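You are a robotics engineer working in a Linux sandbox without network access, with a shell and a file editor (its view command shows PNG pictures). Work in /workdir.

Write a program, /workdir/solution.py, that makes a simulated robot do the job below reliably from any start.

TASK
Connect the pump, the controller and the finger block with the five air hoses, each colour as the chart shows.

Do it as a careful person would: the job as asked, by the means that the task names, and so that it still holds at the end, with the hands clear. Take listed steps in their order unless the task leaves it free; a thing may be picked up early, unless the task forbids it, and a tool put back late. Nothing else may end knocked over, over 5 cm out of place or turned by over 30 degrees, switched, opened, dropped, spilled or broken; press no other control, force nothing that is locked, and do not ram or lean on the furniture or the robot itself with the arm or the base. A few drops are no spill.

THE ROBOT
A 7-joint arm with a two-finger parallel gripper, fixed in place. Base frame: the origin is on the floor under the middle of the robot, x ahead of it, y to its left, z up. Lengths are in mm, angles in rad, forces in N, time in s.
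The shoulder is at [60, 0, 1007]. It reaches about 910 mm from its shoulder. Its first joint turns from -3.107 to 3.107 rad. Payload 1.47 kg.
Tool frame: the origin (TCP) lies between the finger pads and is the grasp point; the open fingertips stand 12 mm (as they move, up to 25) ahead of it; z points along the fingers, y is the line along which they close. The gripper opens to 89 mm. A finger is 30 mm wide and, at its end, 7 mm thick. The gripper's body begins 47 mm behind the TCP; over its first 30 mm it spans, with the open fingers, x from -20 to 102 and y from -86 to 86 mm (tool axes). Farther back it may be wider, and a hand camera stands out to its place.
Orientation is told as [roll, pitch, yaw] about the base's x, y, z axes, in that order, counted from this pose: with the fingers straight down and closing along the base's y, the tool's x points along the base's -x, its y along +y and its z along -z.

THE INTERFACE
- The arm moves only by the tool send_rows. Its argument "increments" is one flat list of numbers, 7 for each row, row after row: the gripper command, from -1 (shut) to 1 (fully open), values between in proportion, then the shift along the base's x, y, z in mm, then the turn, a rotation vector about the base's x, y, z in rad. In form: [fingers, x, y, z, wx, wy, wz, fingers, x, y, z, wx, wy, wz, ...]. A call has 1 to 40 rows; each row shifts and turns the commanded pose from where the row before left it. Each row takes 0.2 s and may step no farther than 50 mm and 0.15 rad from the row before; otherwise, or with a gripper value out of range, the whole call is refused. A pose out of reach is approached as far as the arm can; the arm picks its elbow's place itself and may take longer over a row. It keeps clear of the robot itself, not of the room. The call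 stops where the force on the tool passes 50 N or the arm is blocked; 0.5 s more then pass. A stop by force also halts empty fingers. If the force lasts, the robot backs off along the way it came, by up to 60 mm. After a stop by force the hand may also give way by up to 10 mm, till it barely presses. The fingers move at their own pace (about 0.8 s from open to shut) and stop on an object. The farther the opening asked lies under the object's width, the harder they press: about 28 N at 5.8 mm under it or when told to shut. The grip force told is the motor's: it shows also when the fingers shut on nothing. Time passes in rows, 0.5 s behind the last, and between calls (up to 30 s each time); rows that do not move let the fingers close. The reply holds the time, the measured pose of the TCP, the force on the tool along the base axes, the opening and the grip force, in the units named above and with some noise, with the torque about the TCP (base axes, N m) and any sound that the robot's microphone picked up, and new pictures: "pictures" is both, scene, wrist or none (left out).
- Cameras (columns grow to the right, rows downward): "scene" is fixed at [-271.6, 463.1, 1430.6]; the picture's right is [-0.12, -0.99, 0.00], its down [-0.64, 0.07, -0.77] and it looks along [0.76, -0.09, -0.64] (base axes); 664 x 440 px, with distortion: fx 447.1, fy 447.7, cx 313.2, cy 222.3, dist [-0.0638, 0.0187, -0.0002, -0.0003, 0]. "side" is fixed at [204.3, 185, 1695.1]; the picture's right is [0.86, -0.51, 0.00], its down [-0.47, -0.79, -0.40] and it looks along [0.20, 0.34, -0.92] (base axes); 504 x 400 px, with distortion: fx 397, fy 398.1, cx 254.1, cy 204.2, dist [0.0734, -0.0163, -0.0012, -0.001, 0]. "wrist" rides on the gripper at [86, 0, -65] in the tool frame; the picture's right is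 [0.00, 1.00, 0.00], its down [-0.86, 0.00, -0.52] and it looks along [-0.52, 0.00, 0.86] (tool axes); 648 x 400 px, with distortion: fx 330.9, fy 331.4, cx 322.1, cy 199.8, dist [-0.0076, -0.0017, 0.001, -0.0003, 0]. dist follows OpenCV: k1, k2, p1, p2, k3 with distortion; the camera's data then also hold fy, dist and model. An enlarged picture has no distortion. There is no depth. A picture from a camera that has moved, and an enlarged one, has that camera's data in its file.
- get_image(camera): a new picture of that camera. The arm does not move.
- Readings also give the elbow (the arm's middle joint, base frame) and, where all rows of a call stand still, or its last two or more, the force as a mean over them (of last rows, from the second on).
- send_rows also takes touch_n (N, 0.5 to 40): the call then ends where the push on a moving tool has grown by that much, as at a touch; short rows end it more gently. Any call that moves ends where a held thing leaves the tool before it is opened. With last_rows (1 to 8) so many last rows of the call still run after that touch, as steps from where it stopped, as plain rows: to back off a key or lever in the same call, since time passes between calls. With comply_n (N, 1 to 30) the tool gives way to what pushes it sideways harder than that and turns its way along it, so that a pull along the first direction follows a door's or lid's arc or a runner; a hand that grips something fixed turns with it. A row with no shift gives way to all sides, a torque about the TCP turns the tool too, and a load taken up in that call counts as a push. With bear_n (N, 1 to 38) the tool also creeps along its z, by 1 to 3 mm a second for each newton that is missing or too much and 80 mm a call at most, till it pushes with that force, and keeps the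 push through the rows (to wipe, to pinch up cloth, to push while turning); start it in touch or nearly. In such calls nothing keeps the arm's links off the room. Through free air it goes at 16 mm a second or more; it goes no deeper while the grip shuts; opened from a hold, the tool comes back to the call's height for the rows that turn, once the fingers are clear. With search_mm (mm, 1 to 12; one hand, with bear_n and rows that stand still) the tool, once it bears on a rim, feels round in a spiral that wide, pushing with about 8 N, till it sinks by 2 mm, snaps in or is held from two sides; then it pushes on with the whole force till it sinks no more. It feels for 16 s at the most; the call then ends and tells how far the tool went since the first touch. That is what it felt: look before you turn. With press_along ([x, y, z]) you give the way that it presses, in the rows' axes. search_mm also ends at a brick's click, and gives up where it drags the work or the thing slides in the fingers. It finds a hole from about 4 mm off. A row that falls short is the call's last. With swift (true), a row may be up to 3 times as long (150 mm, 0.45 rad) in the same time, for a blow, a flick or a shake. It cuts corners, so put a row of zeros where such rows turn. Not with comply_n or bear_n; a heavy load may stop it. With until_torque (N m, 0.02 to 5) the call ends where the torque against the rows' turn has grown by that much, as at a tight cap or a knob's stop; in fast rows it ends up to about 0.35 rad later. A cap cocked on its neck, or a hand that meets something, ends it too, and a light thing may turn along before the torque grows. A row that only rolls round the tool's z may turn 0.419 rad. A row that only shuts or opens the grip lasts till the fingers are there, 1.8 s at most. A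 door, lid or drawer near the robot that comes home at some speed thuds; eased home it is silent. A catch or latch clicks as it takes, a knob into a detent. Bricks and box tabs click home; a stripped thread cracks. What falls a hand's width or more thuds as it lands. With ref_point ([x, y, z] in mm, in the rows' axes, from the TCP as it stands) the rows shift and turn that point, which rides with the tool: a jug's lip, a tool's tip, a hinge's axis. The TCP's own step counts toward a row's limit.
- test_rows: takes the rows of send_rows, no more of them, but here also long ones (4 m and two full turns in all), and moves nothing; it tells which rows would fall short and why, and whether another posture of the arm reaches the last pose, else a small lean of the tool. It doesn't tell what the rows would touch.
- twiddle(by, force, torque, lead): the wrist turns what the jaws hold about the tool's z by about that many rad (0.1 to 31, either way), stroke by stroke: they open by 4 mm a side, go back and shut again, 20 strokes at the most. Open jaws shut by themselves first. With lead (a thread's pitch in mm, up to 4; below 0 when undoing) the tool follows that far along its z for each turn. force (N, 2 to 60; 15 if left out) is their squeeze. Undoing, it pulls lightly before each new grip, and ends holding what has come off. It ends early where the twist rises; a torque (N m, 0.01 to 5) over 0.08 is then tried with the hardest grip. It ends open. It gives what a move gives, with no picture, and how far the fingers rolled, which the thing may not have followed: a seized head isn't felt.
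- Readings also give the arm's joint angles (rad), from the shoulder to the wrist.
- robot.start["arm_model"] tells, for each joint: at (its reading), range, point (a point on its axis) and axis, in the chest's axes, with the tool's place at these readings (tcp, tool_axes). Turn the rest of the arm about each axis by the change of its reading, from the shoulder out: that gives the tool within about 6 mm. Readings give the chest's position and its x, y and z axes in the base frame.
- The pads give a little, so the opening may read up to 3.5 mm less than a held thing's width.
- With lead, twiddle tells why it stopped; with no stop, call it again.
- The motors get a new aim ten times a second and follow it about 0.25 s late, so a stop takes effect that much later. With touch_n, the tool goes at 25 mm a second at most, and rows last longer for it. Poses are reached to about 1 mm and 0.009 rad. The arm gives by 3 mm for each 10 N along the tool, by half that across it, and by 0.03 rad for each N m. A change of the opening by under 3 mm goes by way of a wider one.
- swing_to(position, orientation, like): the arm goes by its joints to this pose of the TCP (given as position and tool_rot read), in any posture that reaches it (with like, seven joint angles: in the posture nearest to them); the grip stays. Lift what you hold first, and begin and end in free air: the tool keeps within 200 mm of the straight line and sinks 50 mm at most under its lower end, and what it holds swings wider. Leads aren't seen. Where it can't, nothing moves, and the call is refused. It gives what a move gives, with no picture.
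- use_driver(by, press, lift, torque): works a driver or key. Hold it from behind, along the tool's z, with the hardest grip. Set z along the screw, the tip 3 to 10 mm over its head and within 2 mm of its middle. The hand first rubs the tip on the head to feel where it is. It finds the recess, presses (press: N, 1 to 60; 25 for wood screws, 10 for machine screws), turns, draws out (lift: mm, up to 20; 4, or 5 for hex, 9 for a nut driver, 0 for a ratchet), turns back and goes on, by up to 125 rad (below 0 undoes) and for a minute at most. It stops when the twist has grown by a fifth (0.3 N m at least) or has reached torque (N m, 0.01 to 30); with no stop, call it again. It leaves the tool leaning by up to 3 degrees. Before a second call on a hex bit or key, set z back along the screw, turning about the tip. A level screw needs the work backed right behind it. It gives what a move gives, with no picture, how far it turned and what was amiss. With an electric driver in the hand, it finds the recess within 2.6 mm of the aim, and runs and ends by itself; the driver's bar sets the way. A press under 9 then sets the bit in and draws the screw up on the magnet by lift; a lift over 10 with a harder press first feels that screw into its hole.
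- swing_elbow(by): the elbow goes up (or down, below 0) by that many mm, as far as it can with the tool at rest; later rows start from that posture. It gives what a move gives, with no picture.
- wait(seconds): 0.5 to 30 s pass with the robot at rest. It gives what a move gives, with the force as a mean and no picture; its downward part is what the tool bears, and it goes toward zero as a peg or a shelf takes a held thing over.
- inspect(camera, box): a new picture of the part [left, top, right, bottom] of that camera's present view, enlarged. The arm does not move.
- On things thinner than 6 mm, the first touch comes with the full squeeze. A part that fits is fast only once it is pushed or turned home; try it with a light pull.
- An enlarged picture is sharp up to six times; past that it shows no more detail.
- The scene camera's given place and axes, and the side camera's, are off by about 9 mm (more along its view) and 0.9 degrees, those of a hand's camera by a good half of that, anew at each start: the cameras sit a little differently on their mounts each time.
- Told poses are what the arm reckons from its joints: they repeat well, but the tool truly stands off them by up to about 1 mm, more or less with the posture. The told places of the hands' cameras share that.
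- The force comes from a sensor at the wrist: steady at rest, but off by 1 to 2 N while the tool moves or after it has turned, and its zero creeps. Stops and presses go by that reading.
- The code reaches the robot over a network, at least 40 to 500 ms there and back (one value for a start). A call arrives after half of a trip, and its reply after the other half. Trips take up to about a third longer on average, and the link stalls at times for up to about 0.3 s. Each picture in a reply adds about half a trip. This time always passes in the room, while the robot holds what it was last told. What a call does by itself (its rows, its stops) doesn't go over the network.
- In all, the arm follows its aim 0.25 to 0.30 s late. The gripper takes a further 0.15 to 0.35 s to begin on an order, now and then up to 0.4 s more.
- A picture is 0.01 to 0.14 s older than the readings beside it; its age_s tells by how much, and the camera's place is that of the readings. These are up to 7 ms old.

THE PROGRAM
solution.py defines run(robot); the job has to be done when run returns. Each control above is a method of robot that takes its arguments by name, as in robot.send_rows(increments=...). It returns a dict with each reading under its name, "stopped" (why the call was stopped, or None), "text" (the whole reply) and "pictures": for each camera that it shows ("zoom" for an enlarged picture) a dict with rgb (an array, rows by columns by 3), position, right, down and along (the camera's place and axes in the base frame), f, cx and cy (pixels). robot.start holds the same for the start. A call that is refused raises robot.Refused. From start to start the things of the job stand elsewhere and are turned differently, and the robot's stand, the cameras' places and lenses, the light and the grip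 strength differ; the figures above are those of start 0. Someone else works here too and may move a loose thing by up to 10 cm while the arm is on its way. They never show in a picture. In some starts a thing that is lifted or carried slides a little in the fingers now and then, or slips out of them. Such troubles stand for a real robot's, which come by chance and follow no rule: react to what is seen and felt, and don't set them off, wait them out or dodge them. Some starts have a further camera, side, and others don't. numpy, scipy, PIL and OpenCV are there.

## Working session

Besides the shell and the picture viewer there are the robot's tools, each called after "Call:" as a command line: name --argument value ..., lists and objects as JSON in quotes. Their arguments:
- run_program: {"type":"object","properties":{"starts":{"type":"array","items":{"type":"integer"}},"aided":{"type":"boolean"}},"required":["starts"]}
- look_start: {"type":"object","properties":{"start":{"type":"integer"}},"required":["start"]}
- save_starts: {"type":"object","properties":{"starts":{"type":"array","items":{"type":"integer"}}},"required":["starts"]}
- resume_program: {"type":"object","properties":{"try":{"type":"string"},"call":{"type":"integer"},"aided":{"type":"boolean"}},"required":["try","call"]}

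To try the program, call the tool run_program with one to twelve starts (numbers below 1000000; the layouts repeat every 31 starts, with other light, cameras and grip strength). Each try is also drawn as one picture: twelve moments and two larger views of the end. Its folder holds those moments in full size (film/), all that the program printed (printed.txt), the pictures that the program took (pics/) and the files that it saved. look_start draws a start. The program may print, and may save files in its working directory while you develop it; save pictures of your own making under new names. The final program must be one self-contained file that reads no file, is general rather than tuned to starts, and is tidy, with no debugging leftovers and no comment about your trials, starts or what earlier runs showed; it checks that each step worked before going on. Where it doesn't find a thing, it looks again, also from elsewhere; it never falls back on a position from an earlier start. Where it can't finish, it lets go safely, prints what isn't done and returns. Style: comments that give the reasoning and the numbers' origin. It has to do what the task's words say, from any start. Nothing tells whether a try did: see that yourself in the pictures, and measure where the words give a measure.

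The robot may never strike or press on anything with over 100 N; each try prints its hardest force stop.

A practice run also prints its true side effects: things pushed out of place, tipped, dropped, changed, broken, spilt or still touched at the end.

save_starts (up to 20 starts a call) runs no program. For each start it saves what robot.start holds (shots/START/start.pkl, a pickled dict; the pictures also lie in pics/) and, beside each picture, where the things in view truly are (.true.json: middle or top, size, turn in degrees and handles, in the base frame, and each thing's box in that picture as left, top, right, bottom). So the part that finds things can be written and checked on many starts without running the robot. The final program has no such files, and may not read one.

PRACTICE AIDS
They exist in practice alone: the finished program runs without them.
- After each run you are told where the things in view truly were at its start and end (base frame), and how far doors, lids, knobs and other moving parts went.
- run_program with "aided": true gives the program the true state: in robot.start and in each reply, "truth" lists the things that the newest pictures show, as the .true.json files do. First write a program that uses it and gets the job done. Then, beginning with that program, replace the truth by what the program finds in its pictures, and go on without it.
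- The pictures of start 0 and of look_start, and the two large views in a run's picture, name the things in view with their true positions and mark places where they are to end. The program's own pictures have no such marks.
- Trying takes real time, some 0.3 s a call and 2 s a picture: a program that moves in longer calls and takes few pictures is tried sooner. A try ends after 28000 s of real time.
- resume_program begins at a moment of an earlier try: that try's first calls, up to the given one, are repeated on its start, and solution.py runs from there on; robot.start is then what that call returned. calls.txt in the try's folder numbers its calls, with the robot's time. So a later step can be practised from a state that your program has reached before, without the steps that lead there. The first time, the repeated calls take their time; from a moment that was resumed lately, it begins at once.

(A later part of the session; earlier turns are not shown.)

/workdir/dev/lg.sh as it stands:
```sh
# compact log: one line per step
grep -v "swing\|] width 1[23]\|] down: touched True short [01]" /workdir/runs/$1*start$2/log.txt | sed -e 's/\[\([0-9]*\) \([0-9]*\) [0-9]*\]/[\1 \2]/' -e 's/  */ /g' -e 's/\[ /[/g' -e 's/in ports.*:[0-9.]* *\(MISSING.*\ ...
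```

View /workdir/runs/012_start66/scenes.png

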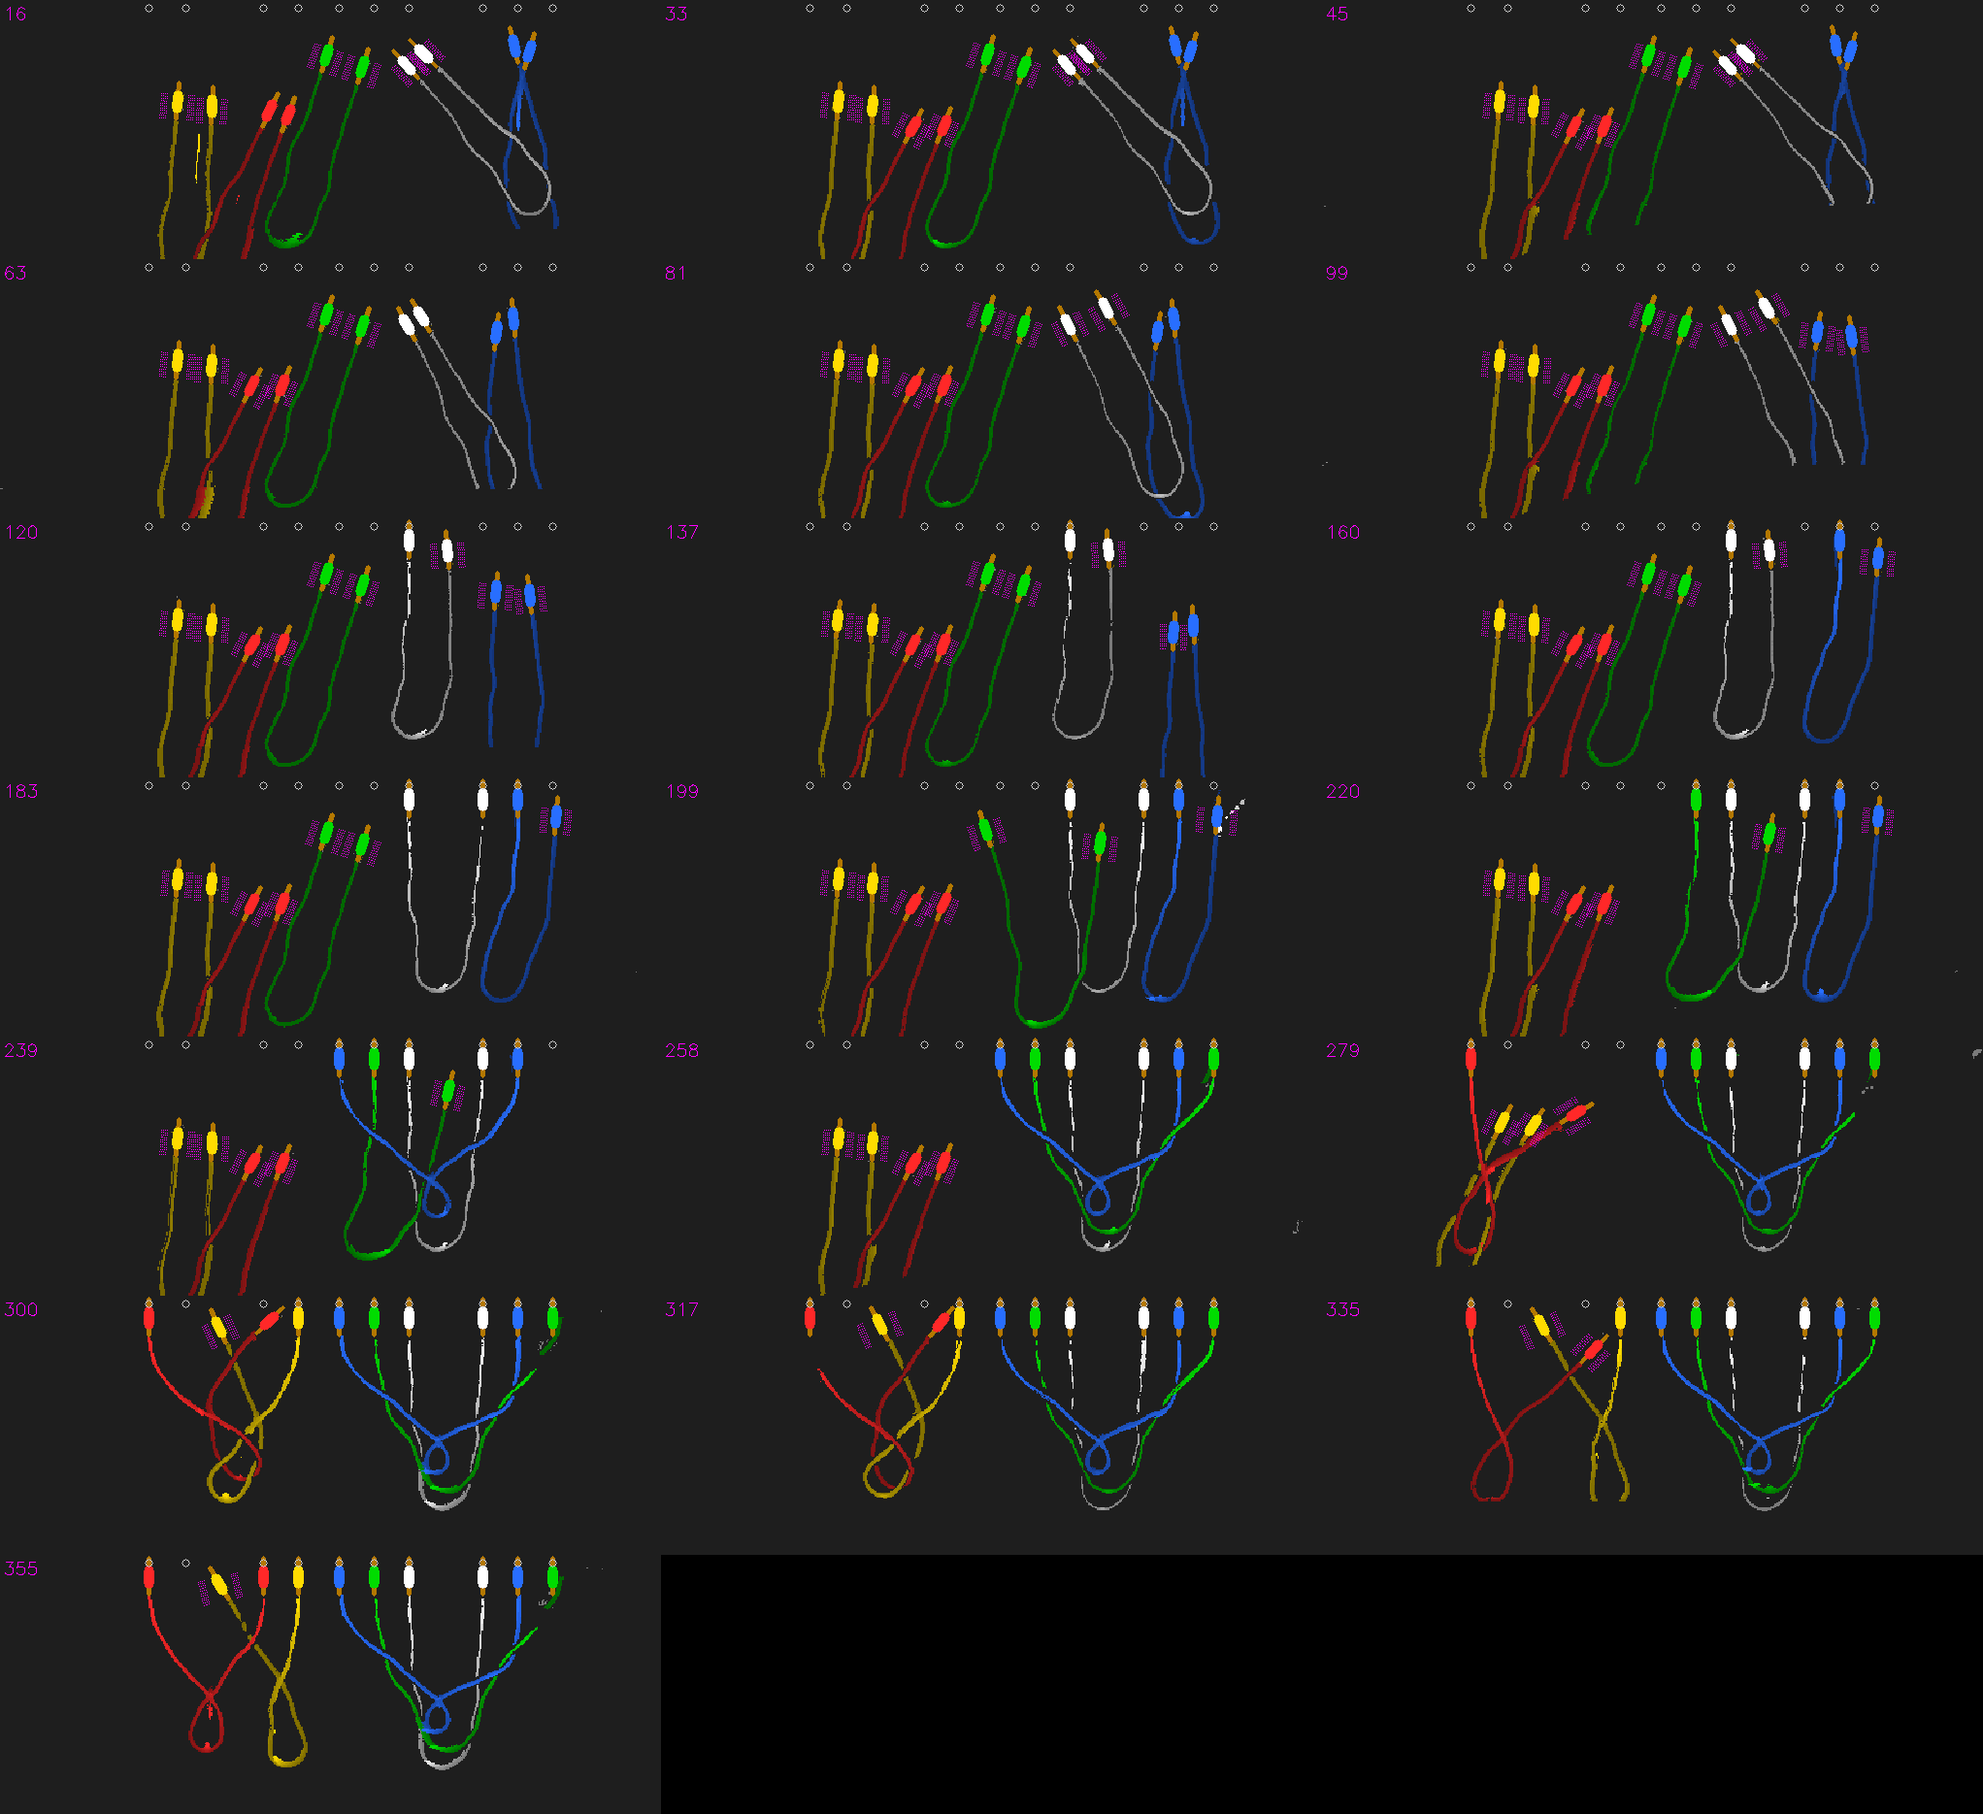

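```bash
cd /workdir; sh dev/lg.sh 012 83 420
```

```text
[17 53] r251,-118,10°:0.89 r167,-114,15°^11:0.21 g284,-47,-11°:0.10 g215,-42,4°:0.10 b445,-104,24°:0.10 b487,-86,24°:0.11 w336,-25,-15°:0.11 w368,-35,-15°:0.11 y122,-49,6°:0.11 y168,-44,6°:0.10
[17 53] == yellow 122 -> VAC | hov 0.82 0.88 | held [0.72 0.47 -0.3 ] [0. -0.007 -0.006] 0.84 0.84 | touch [-0.1 3. -0.2] [0.2 -4.3 1.3] | push 10.9 [snap] False | pull 2.7 N, back -0.0
[36 100] r251,-118,9°:1.05 r163,-115,17°^10:0.39 g284,-47,-11°:0.10 g215,-42,4°:0.11 b445,-104,24°:0.11 b487,-86,25°:0.10 w336,-24,-15°:0.11 w368,-35,-15°:0.11 y184,-45,-10°:0.13
[36 100] == red 163 -> P
[36 100] == park red 163 -> [140. -90. 6.] 0.2 | no hover True
[45 126] r251,-117,10°:0.28 r162,-115,18°^11:0.54 g215,-42,5°:0.11 g284,-47,-10°:0.11 b487,-86,23°:0.10 b445,-104,23°:0.11 w336,-25,-15°:0.13 w368,-35,-16°:0.13 y184,-45,-10°:0.13
[45 126] == red 162 -> P | hov 0.58 0.63 | down: touched False short 0.2 bite 3.1 [-0.2 0.3 0.2] | held [0.46 0.84 0.83] [0. -0.077 0.009] 0.78 0.78 | touch [0.1 4.1 0.4] [-0.8 -3.1 0.8] | push 10.9 [snap] False | pull 5.4 N, back -0.1
[63 174] r268,-101,-3°:0.29 g285,-48,-9°:0.10 g216,-40,1°:0.26 b445,-105,24°:0.10 b487,-86,24°:0.10 w343,-22,-15°:0.26 w370,-42,-18°:0.11 y187,-44,-24°:0.10
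[63 174] == red 268 -> AIR
[63 174] == park red 268 -> [365. -126. 6.] -0.04 | no hover True
[73 203] r268,-101,-4°:0.64 g285,-47,-9°:0.14 g216,-40,2°:0.26 b487,-86,23°:0.13 b445,-104,23°:0.13 w343,-22,-15°:0.26 w370,-41,-18°:0.21 y186,-43,-24°:0.23
[73 203] == red 268 -> AIR
[73 203] == park red 268 -> [365. -126. 6.] -0.05 | no hover True
[82 230] r267,-101,-3°:0.73 g285,-47,-9°:0.10 g216,-40,1°:0.26 b487,-86,24°:0.11 b445,-104,24°:0.11 w342,-22,-14°:0.26 w369,-41,-18°:0.23 y186,-43,-24°:0.17
[82 230] == red 267 -> AIR | hov 0.72 0.61 | down: touched True short -0.0 bite 6.3 [0.5 0.4 -0. ] | held [1.74 0.75 2.86] [0. 0.094 -0.009] 0.77 0.78 | touch [0. 4.1 -0.1] [1.2 -3.8 1.1] | push 10.9 [snap] True | pull 2.9 N, back -0.0
[103 276] g270,-49,-34°:0.15 g223,-26,-28°:0.67 b445,-104,24°:0.11 b487,-86,24°:0.10 w314,-59,-66°:0.11 w323,-91,-64°:0.13 y186,-45,-30°:0.10
[103 276] == yellow 186 -> V | hov 0.80 0.89 | held [1.98 0.78 -0.31] [-0. -0.007 -0.014] 0.84 0.79 | touch [-0.1 3.9 -0.2] [0.1 -3.9 1. ] | push 11.7 [snap] False | pull 2.7 N, back 0.0
[123 328] g222,-27,-31°:0.29 g267,-57,-30°:0.15 b445,-104,24°:0.10 b487,-86,24°:0.10 w312,-61,-60°:0.27 w317,-95,-62°:0.10
[123 328] == white 317 -> A | hov 0.66 0.72 | down: touched True short -0.1 bite 5.9 [-0.6 -0.3 -0.1] | held [0.56 0.67 -0.84] [-0. -0.005 -0.005] 0.86 0.90 | touch [0.2 4.1 0.3] [0.9 1.8 -0.9] | push 10.9 [snap] False | pull 7.0 N, back 0.0
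[144 390] g223,-21,-24°:0.36 g275,-28,-23°^9:0.43 b487,-86,24°:0.10 b445,-104,25°:0.10 w368,-10,-71°:inf
[144 390] == drag white by [-100. -2. 0.] at [227. -65. 6.] cost 2.04 | width 4.5
[161 434] g218,-27,-19°:inf g203,-27,-19°:inf b487,-86,23°:0.11 b445,-104,24°:0.10 w305,-37,-63°:0.46
[161 434] == drag green by [48. -44. 0.] at [183. -182. 19.] cost 1.18 | down: touched False short 0.0 bite 7.0 [0.1 -0.1 0. ] | width 3.9
[178 485] g237,-64,1°:0.28 g188,-45,-7°:0.98 b445,-104,24°:0.11 b487,-86,24°:0.10 w305,-38,-57°:0.29
[178 485] == blue 445 -> B | hov 0.72 0.66 | held [-0.44 0.67 -0.78] [0. 0.002 0.007] 0.77 0.91 | touch [0.1 3.9 -0.2] [-0.8 -3. 1.1] | push 10.8 [snap] False | pull 4.4 N, back -0.0
[199 533] g237,-64,0°:0.23 g189,-45,-7°:0.99 b508,-37,-11°:0.10 w305,-38,-56°:0.29
[199 533] == white 305 -> 3 | hov 0.66 0.61 | held [1.88 0.46 -0.35] [0. -0.019 -0.015] 0.83 0.80 | touch [0.2 3.7 -0. ] [-0.5 -4.2 1. ] | push 11.6 [snap] False | pull 5.0 N, back 0.0
[222 589] g193,-36,-2°:inf g278,-53,-18°^22:0.42 b508,-37,-12°:0.10
[222 589] == drag green by [-50. -4. 0.] at [178. -183. 6.] cost 0.87 | no hover True
[231 611] g193,-36,-2°:inf g279,-53,-18°^23:0.28 b508,-38,-10°:0.32
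[231 611] == drag green by [-48. 13. 0.] at [179. -196. 6.] cost 0.85 | width 3.9
[249 658] g188,-29,-19°:inf g283,-58,-33°^22:0.40 b508,-38,-10°:0.10
[249 658] == drag green by [-56. -33. 0.] at [153. -129. 10.] cost 1.39 | down: touched True short 3.4 bite 7.0 [0.2 0.5 3.4] | width 4.5 | ports MISSING 1
[267 705] == drag green by [-114. 50. 0.] at [203. -218. 6.] cost 2.65 | width 3.9
[284 756] g195,-62,-52°^10:inf g180,-44,-31°:inf b508,-37,-10°:0.31
[284 756] == drag green by [-95. -30. 0.] at [95. -179. 10.] cost 0.93 | down: touched False short 0.3 bite 7.0 [-0.1 0.3 0.3] | width 3.9
[301 806] g158,-123,-52°:0.69 g141,-95,-55°^32:0.55 b508,-38,-11°:0.10
[301 806] == blue 508 -> 1 | hov 0.65 0.68 | held [0.65 0.83 -0.52] [-0. -0.007 0.001] 0.81 0.84 | touch [-0.3 4.5 0. ] [0.1 -3.6 1.3] | push 10.7 [snap] False | pull 2.5 N, back -0.5
[324 864] g159,-123,-52°:0.65 g141,-95,-54°^33:0.41
[324 864] == green 141 -> 2 | hov 0.48 0.57 | down: touched False short 0.0 bite 7.0 [0. -0.1 0. ] | held [1.18 0.95 0.13] [0. -0.114 -0.008] 0.78 0.83 | touch [-0.1 1.2 0.1] [0. 0. 0.] | held [0.07 -0.17 -0.59] [0. -0.005 0.001] 0.76 0.72 | touch [-0.2 3.1 0.5] [-0.5 -3.3 -3.1] | push 11.6 [snap] True | pull 3.2 N, back 0.1 | ports MISSING 1 | ports MISSING 1
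[357 946] == drag green by [113. -53. 0.] at [275. -178. 2.] cost 1.47 | down: touched True short 8.8 bite 1.5 [0.1 0.8 8.8] | ports MISSING 1 | ports MISSING 1
[375 995] == drag green by [68. -73. 0.] at [167. -132. 6.] cost 1.69 | down: touched True short 3.3 bite 5.0 [-0.2 0.6 3.3] | width 4.5 | ports MISSING 1
[400 1061] g150,-140,77°:0.65
[400 1061] == green 150 -> C | hov 0.35 0.40 | down: touched True short -0.1 bite 6.3 [0.3 0.6 -0.1] | STOP stopped in row 1: the force on the tool passed its limit at 50 N (the readings are from after the stop); the commanded pose is now the measured one | width 4.5 | ports MISSING 1 | ports MISSING 1
[423 1123] == drag green by [2. -50. 0.] at [210. -149. 14.] cost 2.26 | down: touched True short 5.4 bite 7.0 [-0.1 0.5 5.4] | width 1.5 | ports MISSING 1 | ports MISSING 1
[446 1190] == drag green by [30. 5. 0.] at [235. -150. 6.] cost 1.52 | width 3.9
[464 1235] g168,-141,87°:1.31
[464 1235] == drag green by [150. -10. 0.] at [226. -145. 14.] cost 2.40 | down: touched True short 2.6 bite 7.0 [0. 0.8 2.6] | width 0.0
[480 1278] g166,-141,87°:1.07
[480 1278] == drag green by [138. -58. 0.] at [260. -146. 10.] cost 1.11 | down: touched False short -0.4 bite 7.0 [0.4 -0.4 -0.4] | width 3.9 | HEARD pop, thud
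[496 1325] g236,-223,137°:0.36 w349,-96,-27°:0.36
[496 1325] == green 236 -> C | hov 0.63 0.56 | down: touched True short -0.1 bite 5.5 [0.1 0.4 -0.1] | held [2.47 0.65 8.5 ] [0. -0.107 0.003] 0.71 0.35 | touch [-0. 3.7 0.1] [-1.1 -4.1 1.7] | push 11.2 [snap] False | pull 4.4 N, back 0.0 | ports MISSING 1 | ports MISSING 1
[523 1396] == drag white by [-38. -14. 0.] at [349. -161. 19.] cost 0.83 | down: touched False short -0.7 bite 7.0 [0.6 0. -0.7] | width 3.9
[541 1447] w369,-153,-54°^26:0.45
[541 1447] == white 369 -> A | hov 0.46 0.61 | down: touched False short 0.2 bite 7.0 [-0.1 -0.2 0.2] | held [1.59 0.92 -1.62] [-0. -0.303 -0.001] 0.64 0.65 | slid 0.09340008417342079 6.25292080339349 | end
```

View /workdir/runs/012_start83/scenes.png

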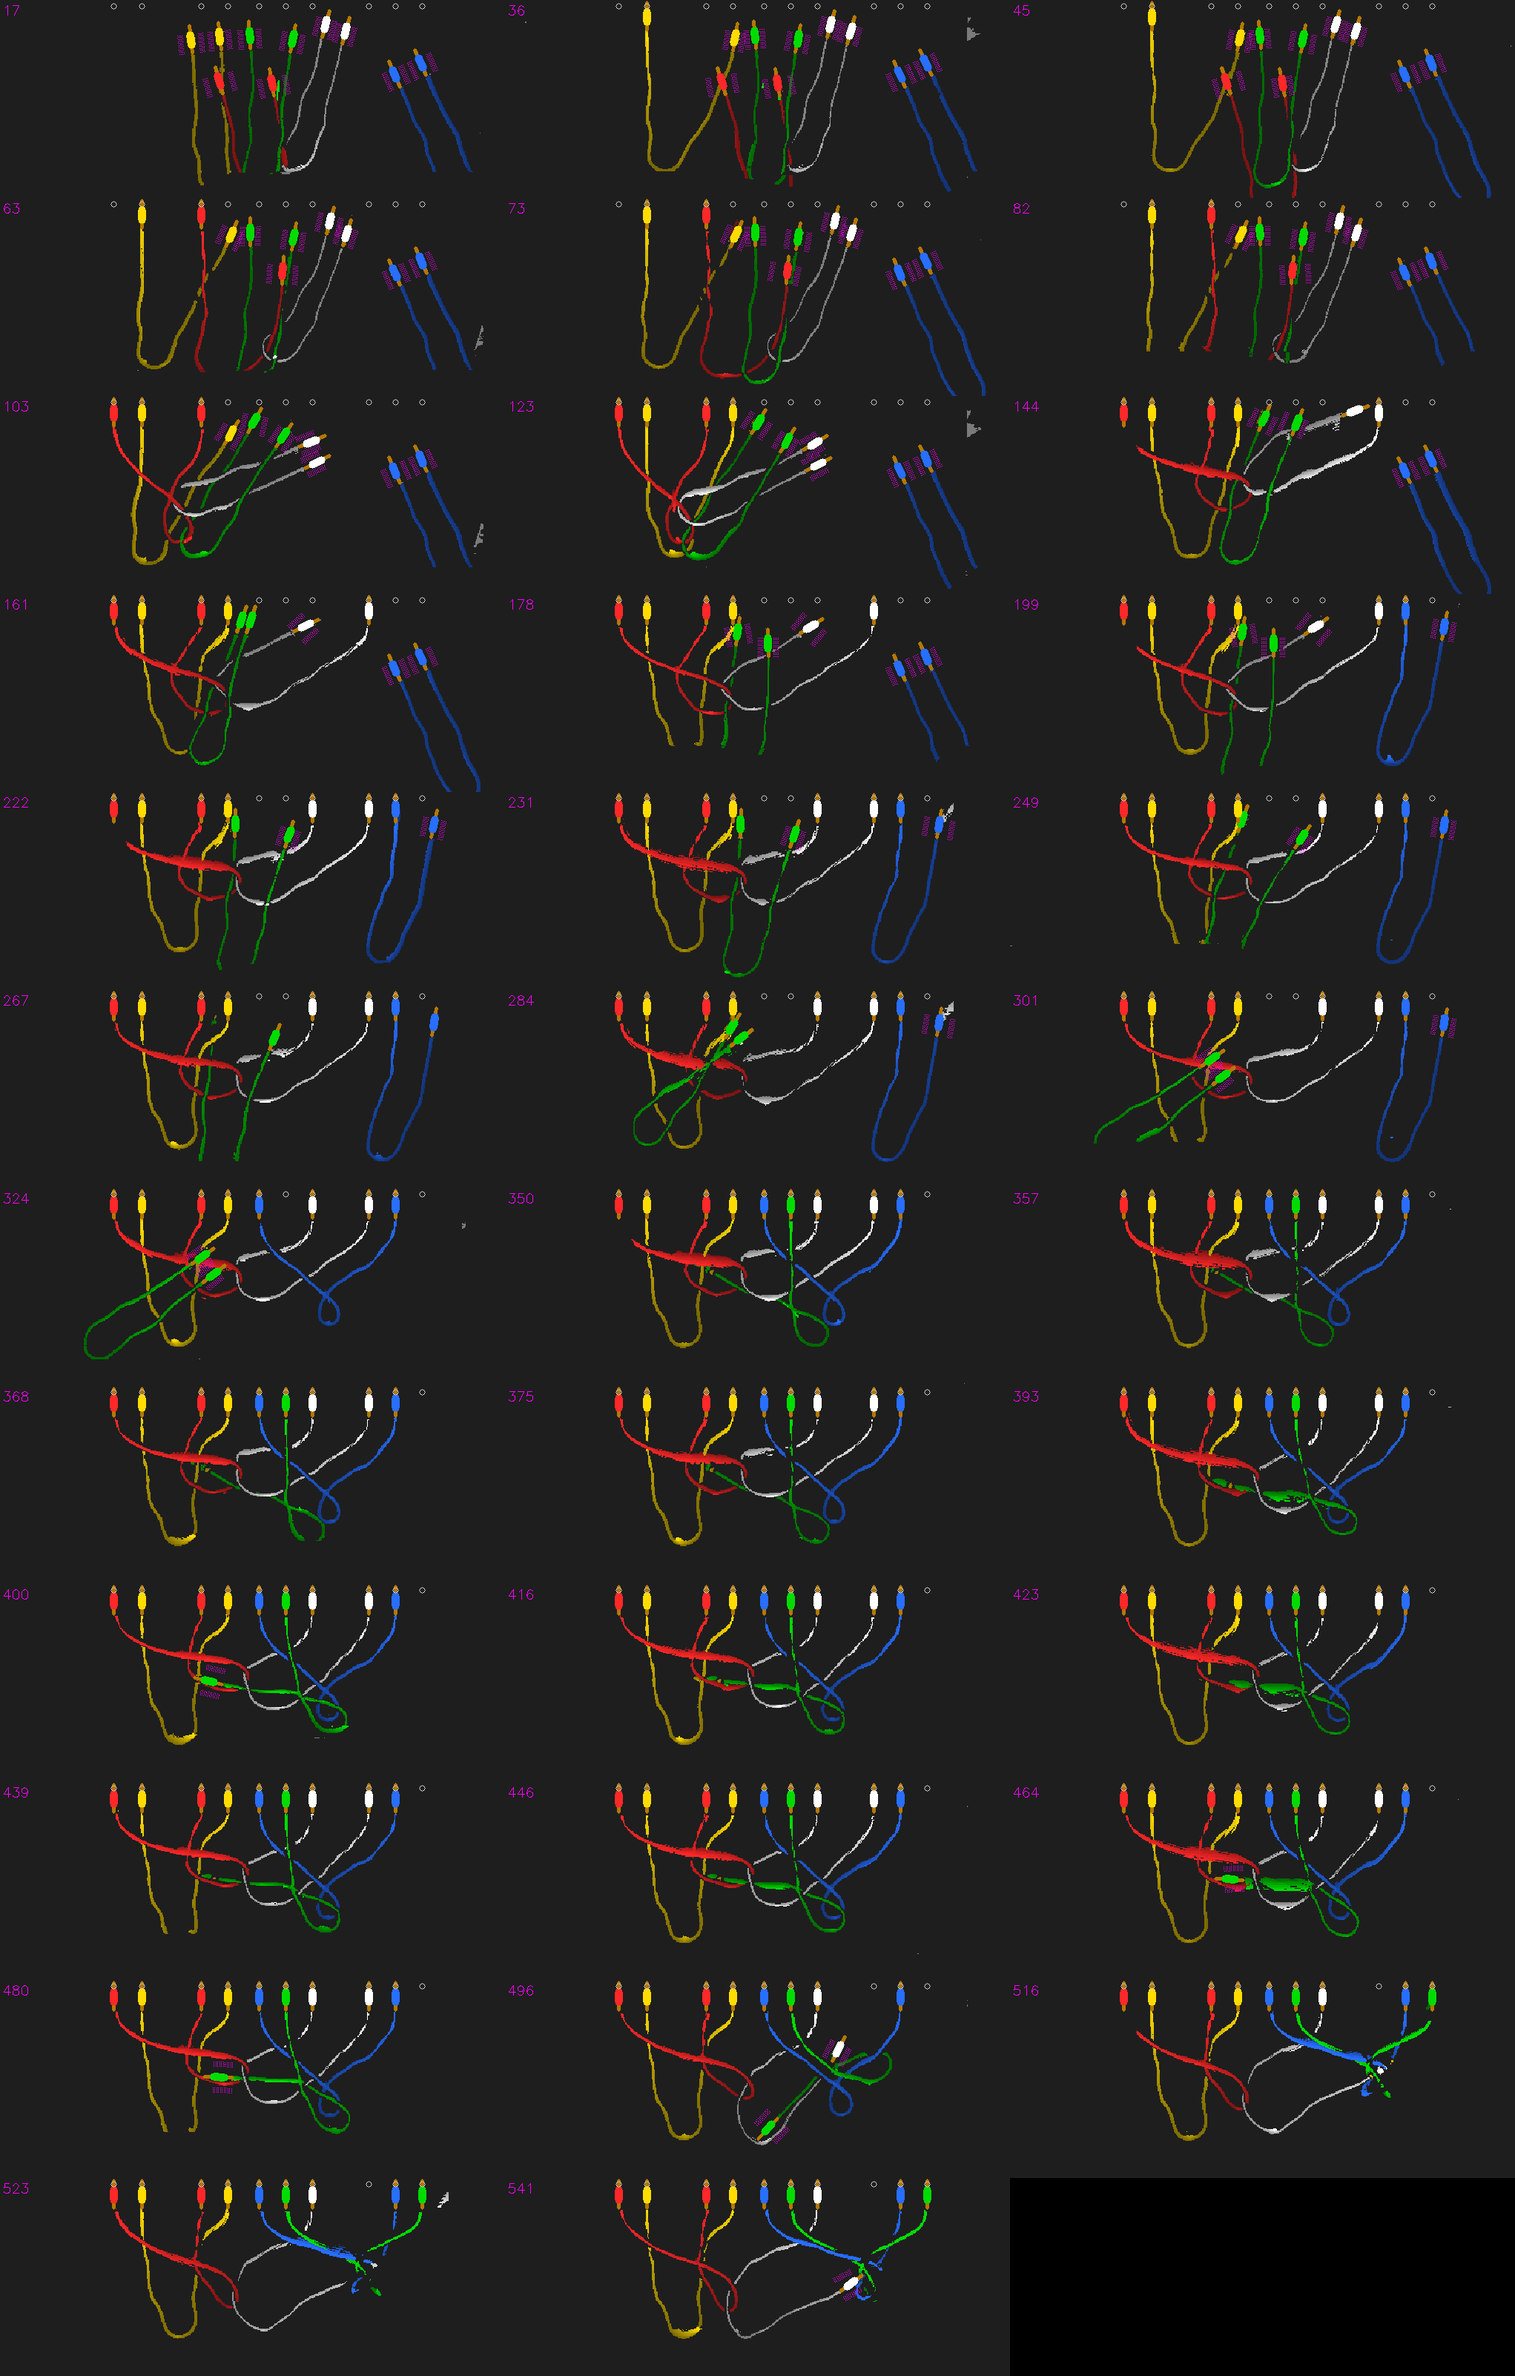

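```bash
cd /workdir; wc -l dev/src/*.py; cat dev/src/a_base.py
```

```text
  282 dev/src/a_base.py
   93 dev/src/b_ports.py
   56 dev/src/c_chart.py
  221 dev/src/d_plugs.py
  331 dev/src/e_grasp.py
   66 dev/src/f_hand.py
  380 dev/src/g_job.py
   54 dev/src/y_dev.py
 1483 total
import collections
import functools
import itertools

import cv2
import numpy as np
from scipy.ndimage import gaussian_filter
from scipy.optimize import least_squares
from scipy.signal import find_peaks
from scipy.spatial.transform import Rotation

UP = np.array([0.0, 0.0, 1.0])

# The three boxes are screwed down side by side, with their ports in one row.
# Distances along the row, from the pump's AIR port, triangulated from pictures.
PORT_NAMES = ["AIR", "VAC", "P", "V", "1", "2", "3", "A", "B", "C"]
PORT_U = np.array([0.0, 44, 139, 181, 231, 273, 315, 405, 447, 489])
PORT_H = 45.0          # height of the ports over the bench
BOX_H = 90.0           # height of the boxes
BENCH_END = 550.0      # the bench ends just past the finger block
FULL_OPEN = 88.8


class GiveUp(Exception):
    """The job cannot go on."""


# ---------------------------------------------------------------- geometry

def unit(v):
    return v / np.linalg.norm(v, axis=-1, keepdims=True)


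def heading_vector(heading, rise=0.0):
    return np.array([np.cos(heading) * np.cos(rise), np.sin(heading) * np.cos(rise), np.sin(rise)])


def wrap(angle):
    return (angle + np.pi) % (2 * np.pi) - np.pi


def tool_axes(roll, pitch, yaw):
    return Rotation.from_euler("xyz", [roll, pitch, yaw]).as_matrix() @ np.diag([-1.0, 1, -1])


def turn_between(start, end):
    return Rotation.from_matrix(end @ start.T).as_rotvec()


class View:
    """A picture with its camera's place and axes (columns: right, down, along)."""

    def __init__(self, picture):
        self.rgb = np.asarray(picture["rgb"])
        self.place = np.array(picture["position"], float)
        told = np.array([picture[k] for k in ("right", "down", "along")], float).T
        self.axes = Rotation.from_matrix(told).as_matrix()
        self.focal = np.array([picture["f"], picture.get("fy", picture["f"])], float)
        self.centre = np.array([picture["cx"], picture["cy"]], float)
        self.dist = np.array(picture.get("dist", np.zeros(5)), float)

    def changed(self, place, axes):
        view = View.__new__(View)
        view.__dict__.update(self.__dict__, place=place, axes=axes)
        return view

    def remounted(self, error):
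        """Correct for the camera's seat on its mount: a shift and a turn in its own axes."""
        return self.changed(self.place + self.axes @ error[:3],
                            self.axes @ Rotation.from_rotvec(error[3:]).as_matrix())

    def seen_from(self, origin, axes):
        """The same view, told in another frame."""
        return self.changed(axes.T @ (self.place - origin), axes.T @ self.axes)

    def project(self, points):
        local = (np.asarray(points) - self.place) @ self.axes
        depth = np.maximum(local[..., 2], 1.0)
        x, y = np.clip(local[..., 0] / depth, -2, 2), np.clip(local[..., 1] / depth, -2, 2)
        k1, k2, p1, p2, k3 = self.dist
        r2 = x * x + y * y
        radial = 1 + r2 * (k1 + r2 * (k2 + r2 * k3))
        bent = np.stack([x * radial + 2 * p1 * x * y + p2 * (r2 + 2 * x * x),
                         y * radial + 2 * p2 * x * y + p1 * (r2 + 2 * y * y)], -1)
        return bent * self.focal + self.centre

    def shows(self, points):
        pixels = self.project(points)
        return ((pixels >= 0) & (pixels <= np.array(self.rgb.shape[1::-1]) - 1)).all(-1)

    def rays(self, pixels):
        matrix = np.array([[self.focal[0], 0, self.centre[0]], [0, self.focal[1], self.centre[1]], [0, 0, 1]])
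        flat = cv2.undistortPoints(np.array(pixels, float).reshape(-1, 1, 2), matrix, self.dist)[:, 0]
        return unit(np.c_[flat, np.ones(len(flat))] @ self.axes.T)

    def on_level(self, pixels, height):
        rays = self.rays(pixels)
        return self.place + rays * (height - self.place[2]) / np.minimum(rays[:, 2:], -1e-3)

    def sample(self, image, points, outside=0.0):
        """Values of an image of this view's size where the points show."""
        pixels = self.project(points).astype(np.float32)
        shape = pixels.shape[:-1]
        flat = pixels.reshape(-1, 2)
        width = 1024    # remap takes fewer than 32768 rows and columns
        padded = np.resize(flat, (-(-len(flat) // width) * width, 2)).reshape(-1, width, 2)
        values = cv2.remap(image, padded, None, cv2.INTER_LINEAR,
                           borderMode=cv2.BORDER_CONSTANT, borderValue=[outside] * 4)
        return values.reshape(-1, *image.shape[2:])[:len(flat)].reshape(*shape, *image.shape[2:])


# ---------------------------------------------------------------- the arm

class Kinematics:
    """The arm's joints, to choose postures that keep clear of the joint limits."""

    def __init__(self, start):
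        model = start["arm_model"]
        chest, self.chest_axes = np.array(start["chest position"]), np.array(start["chest axes"]).T
        self.at, self.range = np.array(model["at"]), np.array(model["range"])
        self.points = chest + np.array(model["point"]) @ self.chest_axes.T
        self.axes = unit(np.array(model["axis"]) @ self.chest_axes.T)
        self.tcp = chest + self.chest_axes @ model["tcp"]
        self.tool = Rotation.from_matrix(self.chest_axes @ np.array(model["tool_axes"]).T).as_matrix()

    def forward(self, joints):
        """The tool's place and axes, and the Jacobian (decimetres and radians)."""
        turn, shift, points, axes = np.eye(3), np.zeros(3), [], []
        for point, axis, step in zip(self.points, self.axes,
                                     Rotation.from_rotvec(self.axes * (joints - self.at)[:, None]).as_matrix()):
            points.append(turn @ point + shift)
            axes.append(turn @ axis)
            shift, turn = shift + turn @ (point - step @ point), turn @ step
        tcp = turn @ self.tcp + shift
        return tcp, turn @ self.tool, np.c_[np.cross(axes, tcp - np.array(points)) / 100, axes].T

    def solve(self, place, axes, joints):
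        """Joint angles for a pose, with the third joint (the elbow's swing) kept as it is."""
        joints, free = np.array(joints, float), [0, 1, 3, 4, 5, 6]
        for _ in range(40):
            tcp, tool, jacobian = self.forward(joints)
            error = np.r_[(place - tcp) / 100, turn_between(tool, axes)]
            if np.linalg.norm(error) < 2e-3:
                return joints
            j = jacobian[:, free]
            step = np.linalg.solve(j.T @ j + 1e-3 * np.eye(6), j.T @ error)
            joints[free] += step / max(1, np.abs(step).max() / 0.4)
        return None

    def room(self, joints):
        return np.minimum(joints - self.range[:, 0], self.range[:, 1] - joints).min()

    def reaches(self, pose, now):
        """Whether the arm gets to a pose with the elbow and the last joint's end as they are now."""
        joints = self.solve(*pose, now)
        return joints is not None and self.room(joints) > 0.08

    def postures(self, pose, end):
        """Joint angles that reach a pose with the last joint near one end, from the mildest elbow swing on."""
        offset = pose[0] - self.points[0]
        joints = np.array([np.arctan2(offset[1], offset[0]), 0.5, 0, 1.9, 0, 0.7, end * np.pi])
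        found = []
        for swing in np.arange(0, 1.5, 0.1):
            solved = self.solve(*pose, np.r_[joints[:2], -end * swing, joints[3:]])
            if solved is not None:
                joints = solved
                if self.room(joints) > 0.06:
                    found.append(joints)
        return found

    def posture(self, poses, now):
        """Joint angles at the first pose from which all the poses are reached, or None.

        With the camera on the robot's side of the hand, the last joint works near
        one of its ends (+-175 degrees), and it cannot change ends with a hose in
        the hand. Swinging the elbow aside wins up to 45 degrees, so take the end
        that needs the milder swing.
        """
        best, best_cost = None, np.inf
        for end in (-1, 1):
            choices = [self.postures(pose, end) for pose in poses]
            if all(choices):
                swing = max(abs(found[0][2]) for found in choices)
                cost = swing + 0.7 * (end * now[6] < 0)
                if cost < best_cost:
                    best, best_cost = min(choices[0], key=lambda joints: abs(abs(joints[2]) - swing - 0.1)), cost
        return best


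class Arm:
    """Moves to absolute poses in the base frame and keeps the last readings."""

    def __init__(self, robot):
        self.robot = robot
        self.kinematics = Kinematics(robot.start)
        self.opening = FULL_OPEN
        self.heard = ""
        self.read(robot.start)
        self.aim, self.aim_axes = self.place, self.axes
        hand = View(robot.start["pictures"]["wrist"])
        self.camera = hand.seen_from(self.place, self.axes)    # as told, in the tool frame
        self.mount_error = np.zeros(6)

    def read(self, reply):
        self.reply = reply
        self.place, self.axes = np.array(reply["position"], float), tool_axes(*reply["tool_rot"])
        self.joints = np.array(reply["joint angles"], float)
        self.force = np.array(reply.get("mean force", reply["force"]), float)
        self.width = reply["width"]
        self.heard += " " + str(reply.get("heard", ""))

    def move(self, place=None, axes=None, opening=None, step=45.0, rest=0, via=(), picture=False, **options):
        """Go in straight lines through the poses in via to a pose. True if the arm got there."""
        if opening is not None:
            self.opening = opening
        grip = float(np.clip(2 * self.opening / FULL_OPEN - 1, -1, 1))
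        goal = (self.aim if place is None else np.array(place, float), self.aim_axes if axes is None else axes)
        rows, start = [], self.aim
        for place, axes in (*via, goal):
            change = np.r_[place - self.aim, turn_between(self.aim_axes, axes)]
            count = int(max(np.linalg.norm(change[:3]) / step, np.linalg.norm(change[3:]) / 0.14)) + 1
            rows += [[grip, *(change / count).tolist()]] * count
            self.aim, self.aim_axes = place, axes
        rows += [[grip] + [0.0] * 6] * rest
        for first in range(0, len(rows), 40):
            shown = "wrist" if picture and first + 40 >= len(rows) else "none"
            self.read(self.robot.send_rows(increments=sum(rows[first:first + 40], []), pictures=shown, **options))
            if self.reply["stopped"]:
                break
        if self.reply["stopped"] and "touch_n" in options and not via:
            # After a touch the robot's aim stays on the line, as far along as the tool got.
            line = unit(self.aim - start)
            self.aim = start + line * (line @ (self.place - start))
        strayed = (np.linalg.norm(self.place - self.aim) > (10 if "touch_n" in options else 4)
                   or np.linalg.norm(turn_between(self.axes, self.aim_axes)) > 0.06)
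        if strayed or (self.reply["stopped"] and "touch_n" not in options):
            self.aim, self.aim_axes = self.place, self.axes
        return not (self.reply["stopped"] or strayed)

    def swing(self, place, axes, joints):
        """Go by the joints to a pose in a given posture. False if the robot refuses."""
        angles = Rotation.from_matrix(axes @ np.diag([-1.0, 1, -1])).as_euler("xyz")
        try:
            self.read(self.robot.swing_to(position=[float(x) for x in place], orientation=angles.tolist(),
                                          like=joints.tolist()))
        except self.robot.Refused:
            return False
        self.aim, self.aim_axes = (self.place, self.axes) if self.reply["stopped"] else (np.array(place), axes)
        return not self.reply["stopped"]

    def prepare(self, poses):
        """Take a posture that reaches all these poses, by a swing to the first if need be. False if there is none."""
        if all(self.kinematics.reaches(pose, self.joints) for pose in poses) and abs(self.joints[2]) < 1.5:
            return True
        joints = self.kinematics.posture(poses, self.joints)
        return joints is not None and self.swing(*poses[0], joints)

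    def travel(self, pose, **options):
        """Go through free air to a pose."""
        self.prepare([pose])
        return self.move(*pose, **options)

    def view(self):
        """The hand camera's picture of the last reply, or a new one."""
        pictures = self.reply.get("pictures") or {}
        if "wrist" not in pictures:
            pictures = self.robot.get_image(camera="wrist")["pictures"]
        return View(pictures["wrist"]).remounted(self.mount_error)

    def zoom(self, point, times):
        """An enlarged picture of the hand camera around a point in the base frame."""
        camera = self.camera.remounted(self.mount_error)
        size = np.array(camera.rgb.shape[1::-1])
        half = size / times / 2
        middle = np.clip(camera.project(self.axes.T @ (point - self.place)), half, size - half)
        box = [int(round(x)) for x in (*(middle - half), *(middle + half))]
        return View(self.robot.inspect(camera="wrist", box=box)["pictures"]["zoom"]).remounted(self.mount_error)

    def camera_pose(self, eye, yaw, pitch, roll=0.0):
        """The tool's pose that puts the hand camera at eye."""
        axes = tool_axes(roll, pitch, yaw)
        return eye - axes @ self.camera.place, axes
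```

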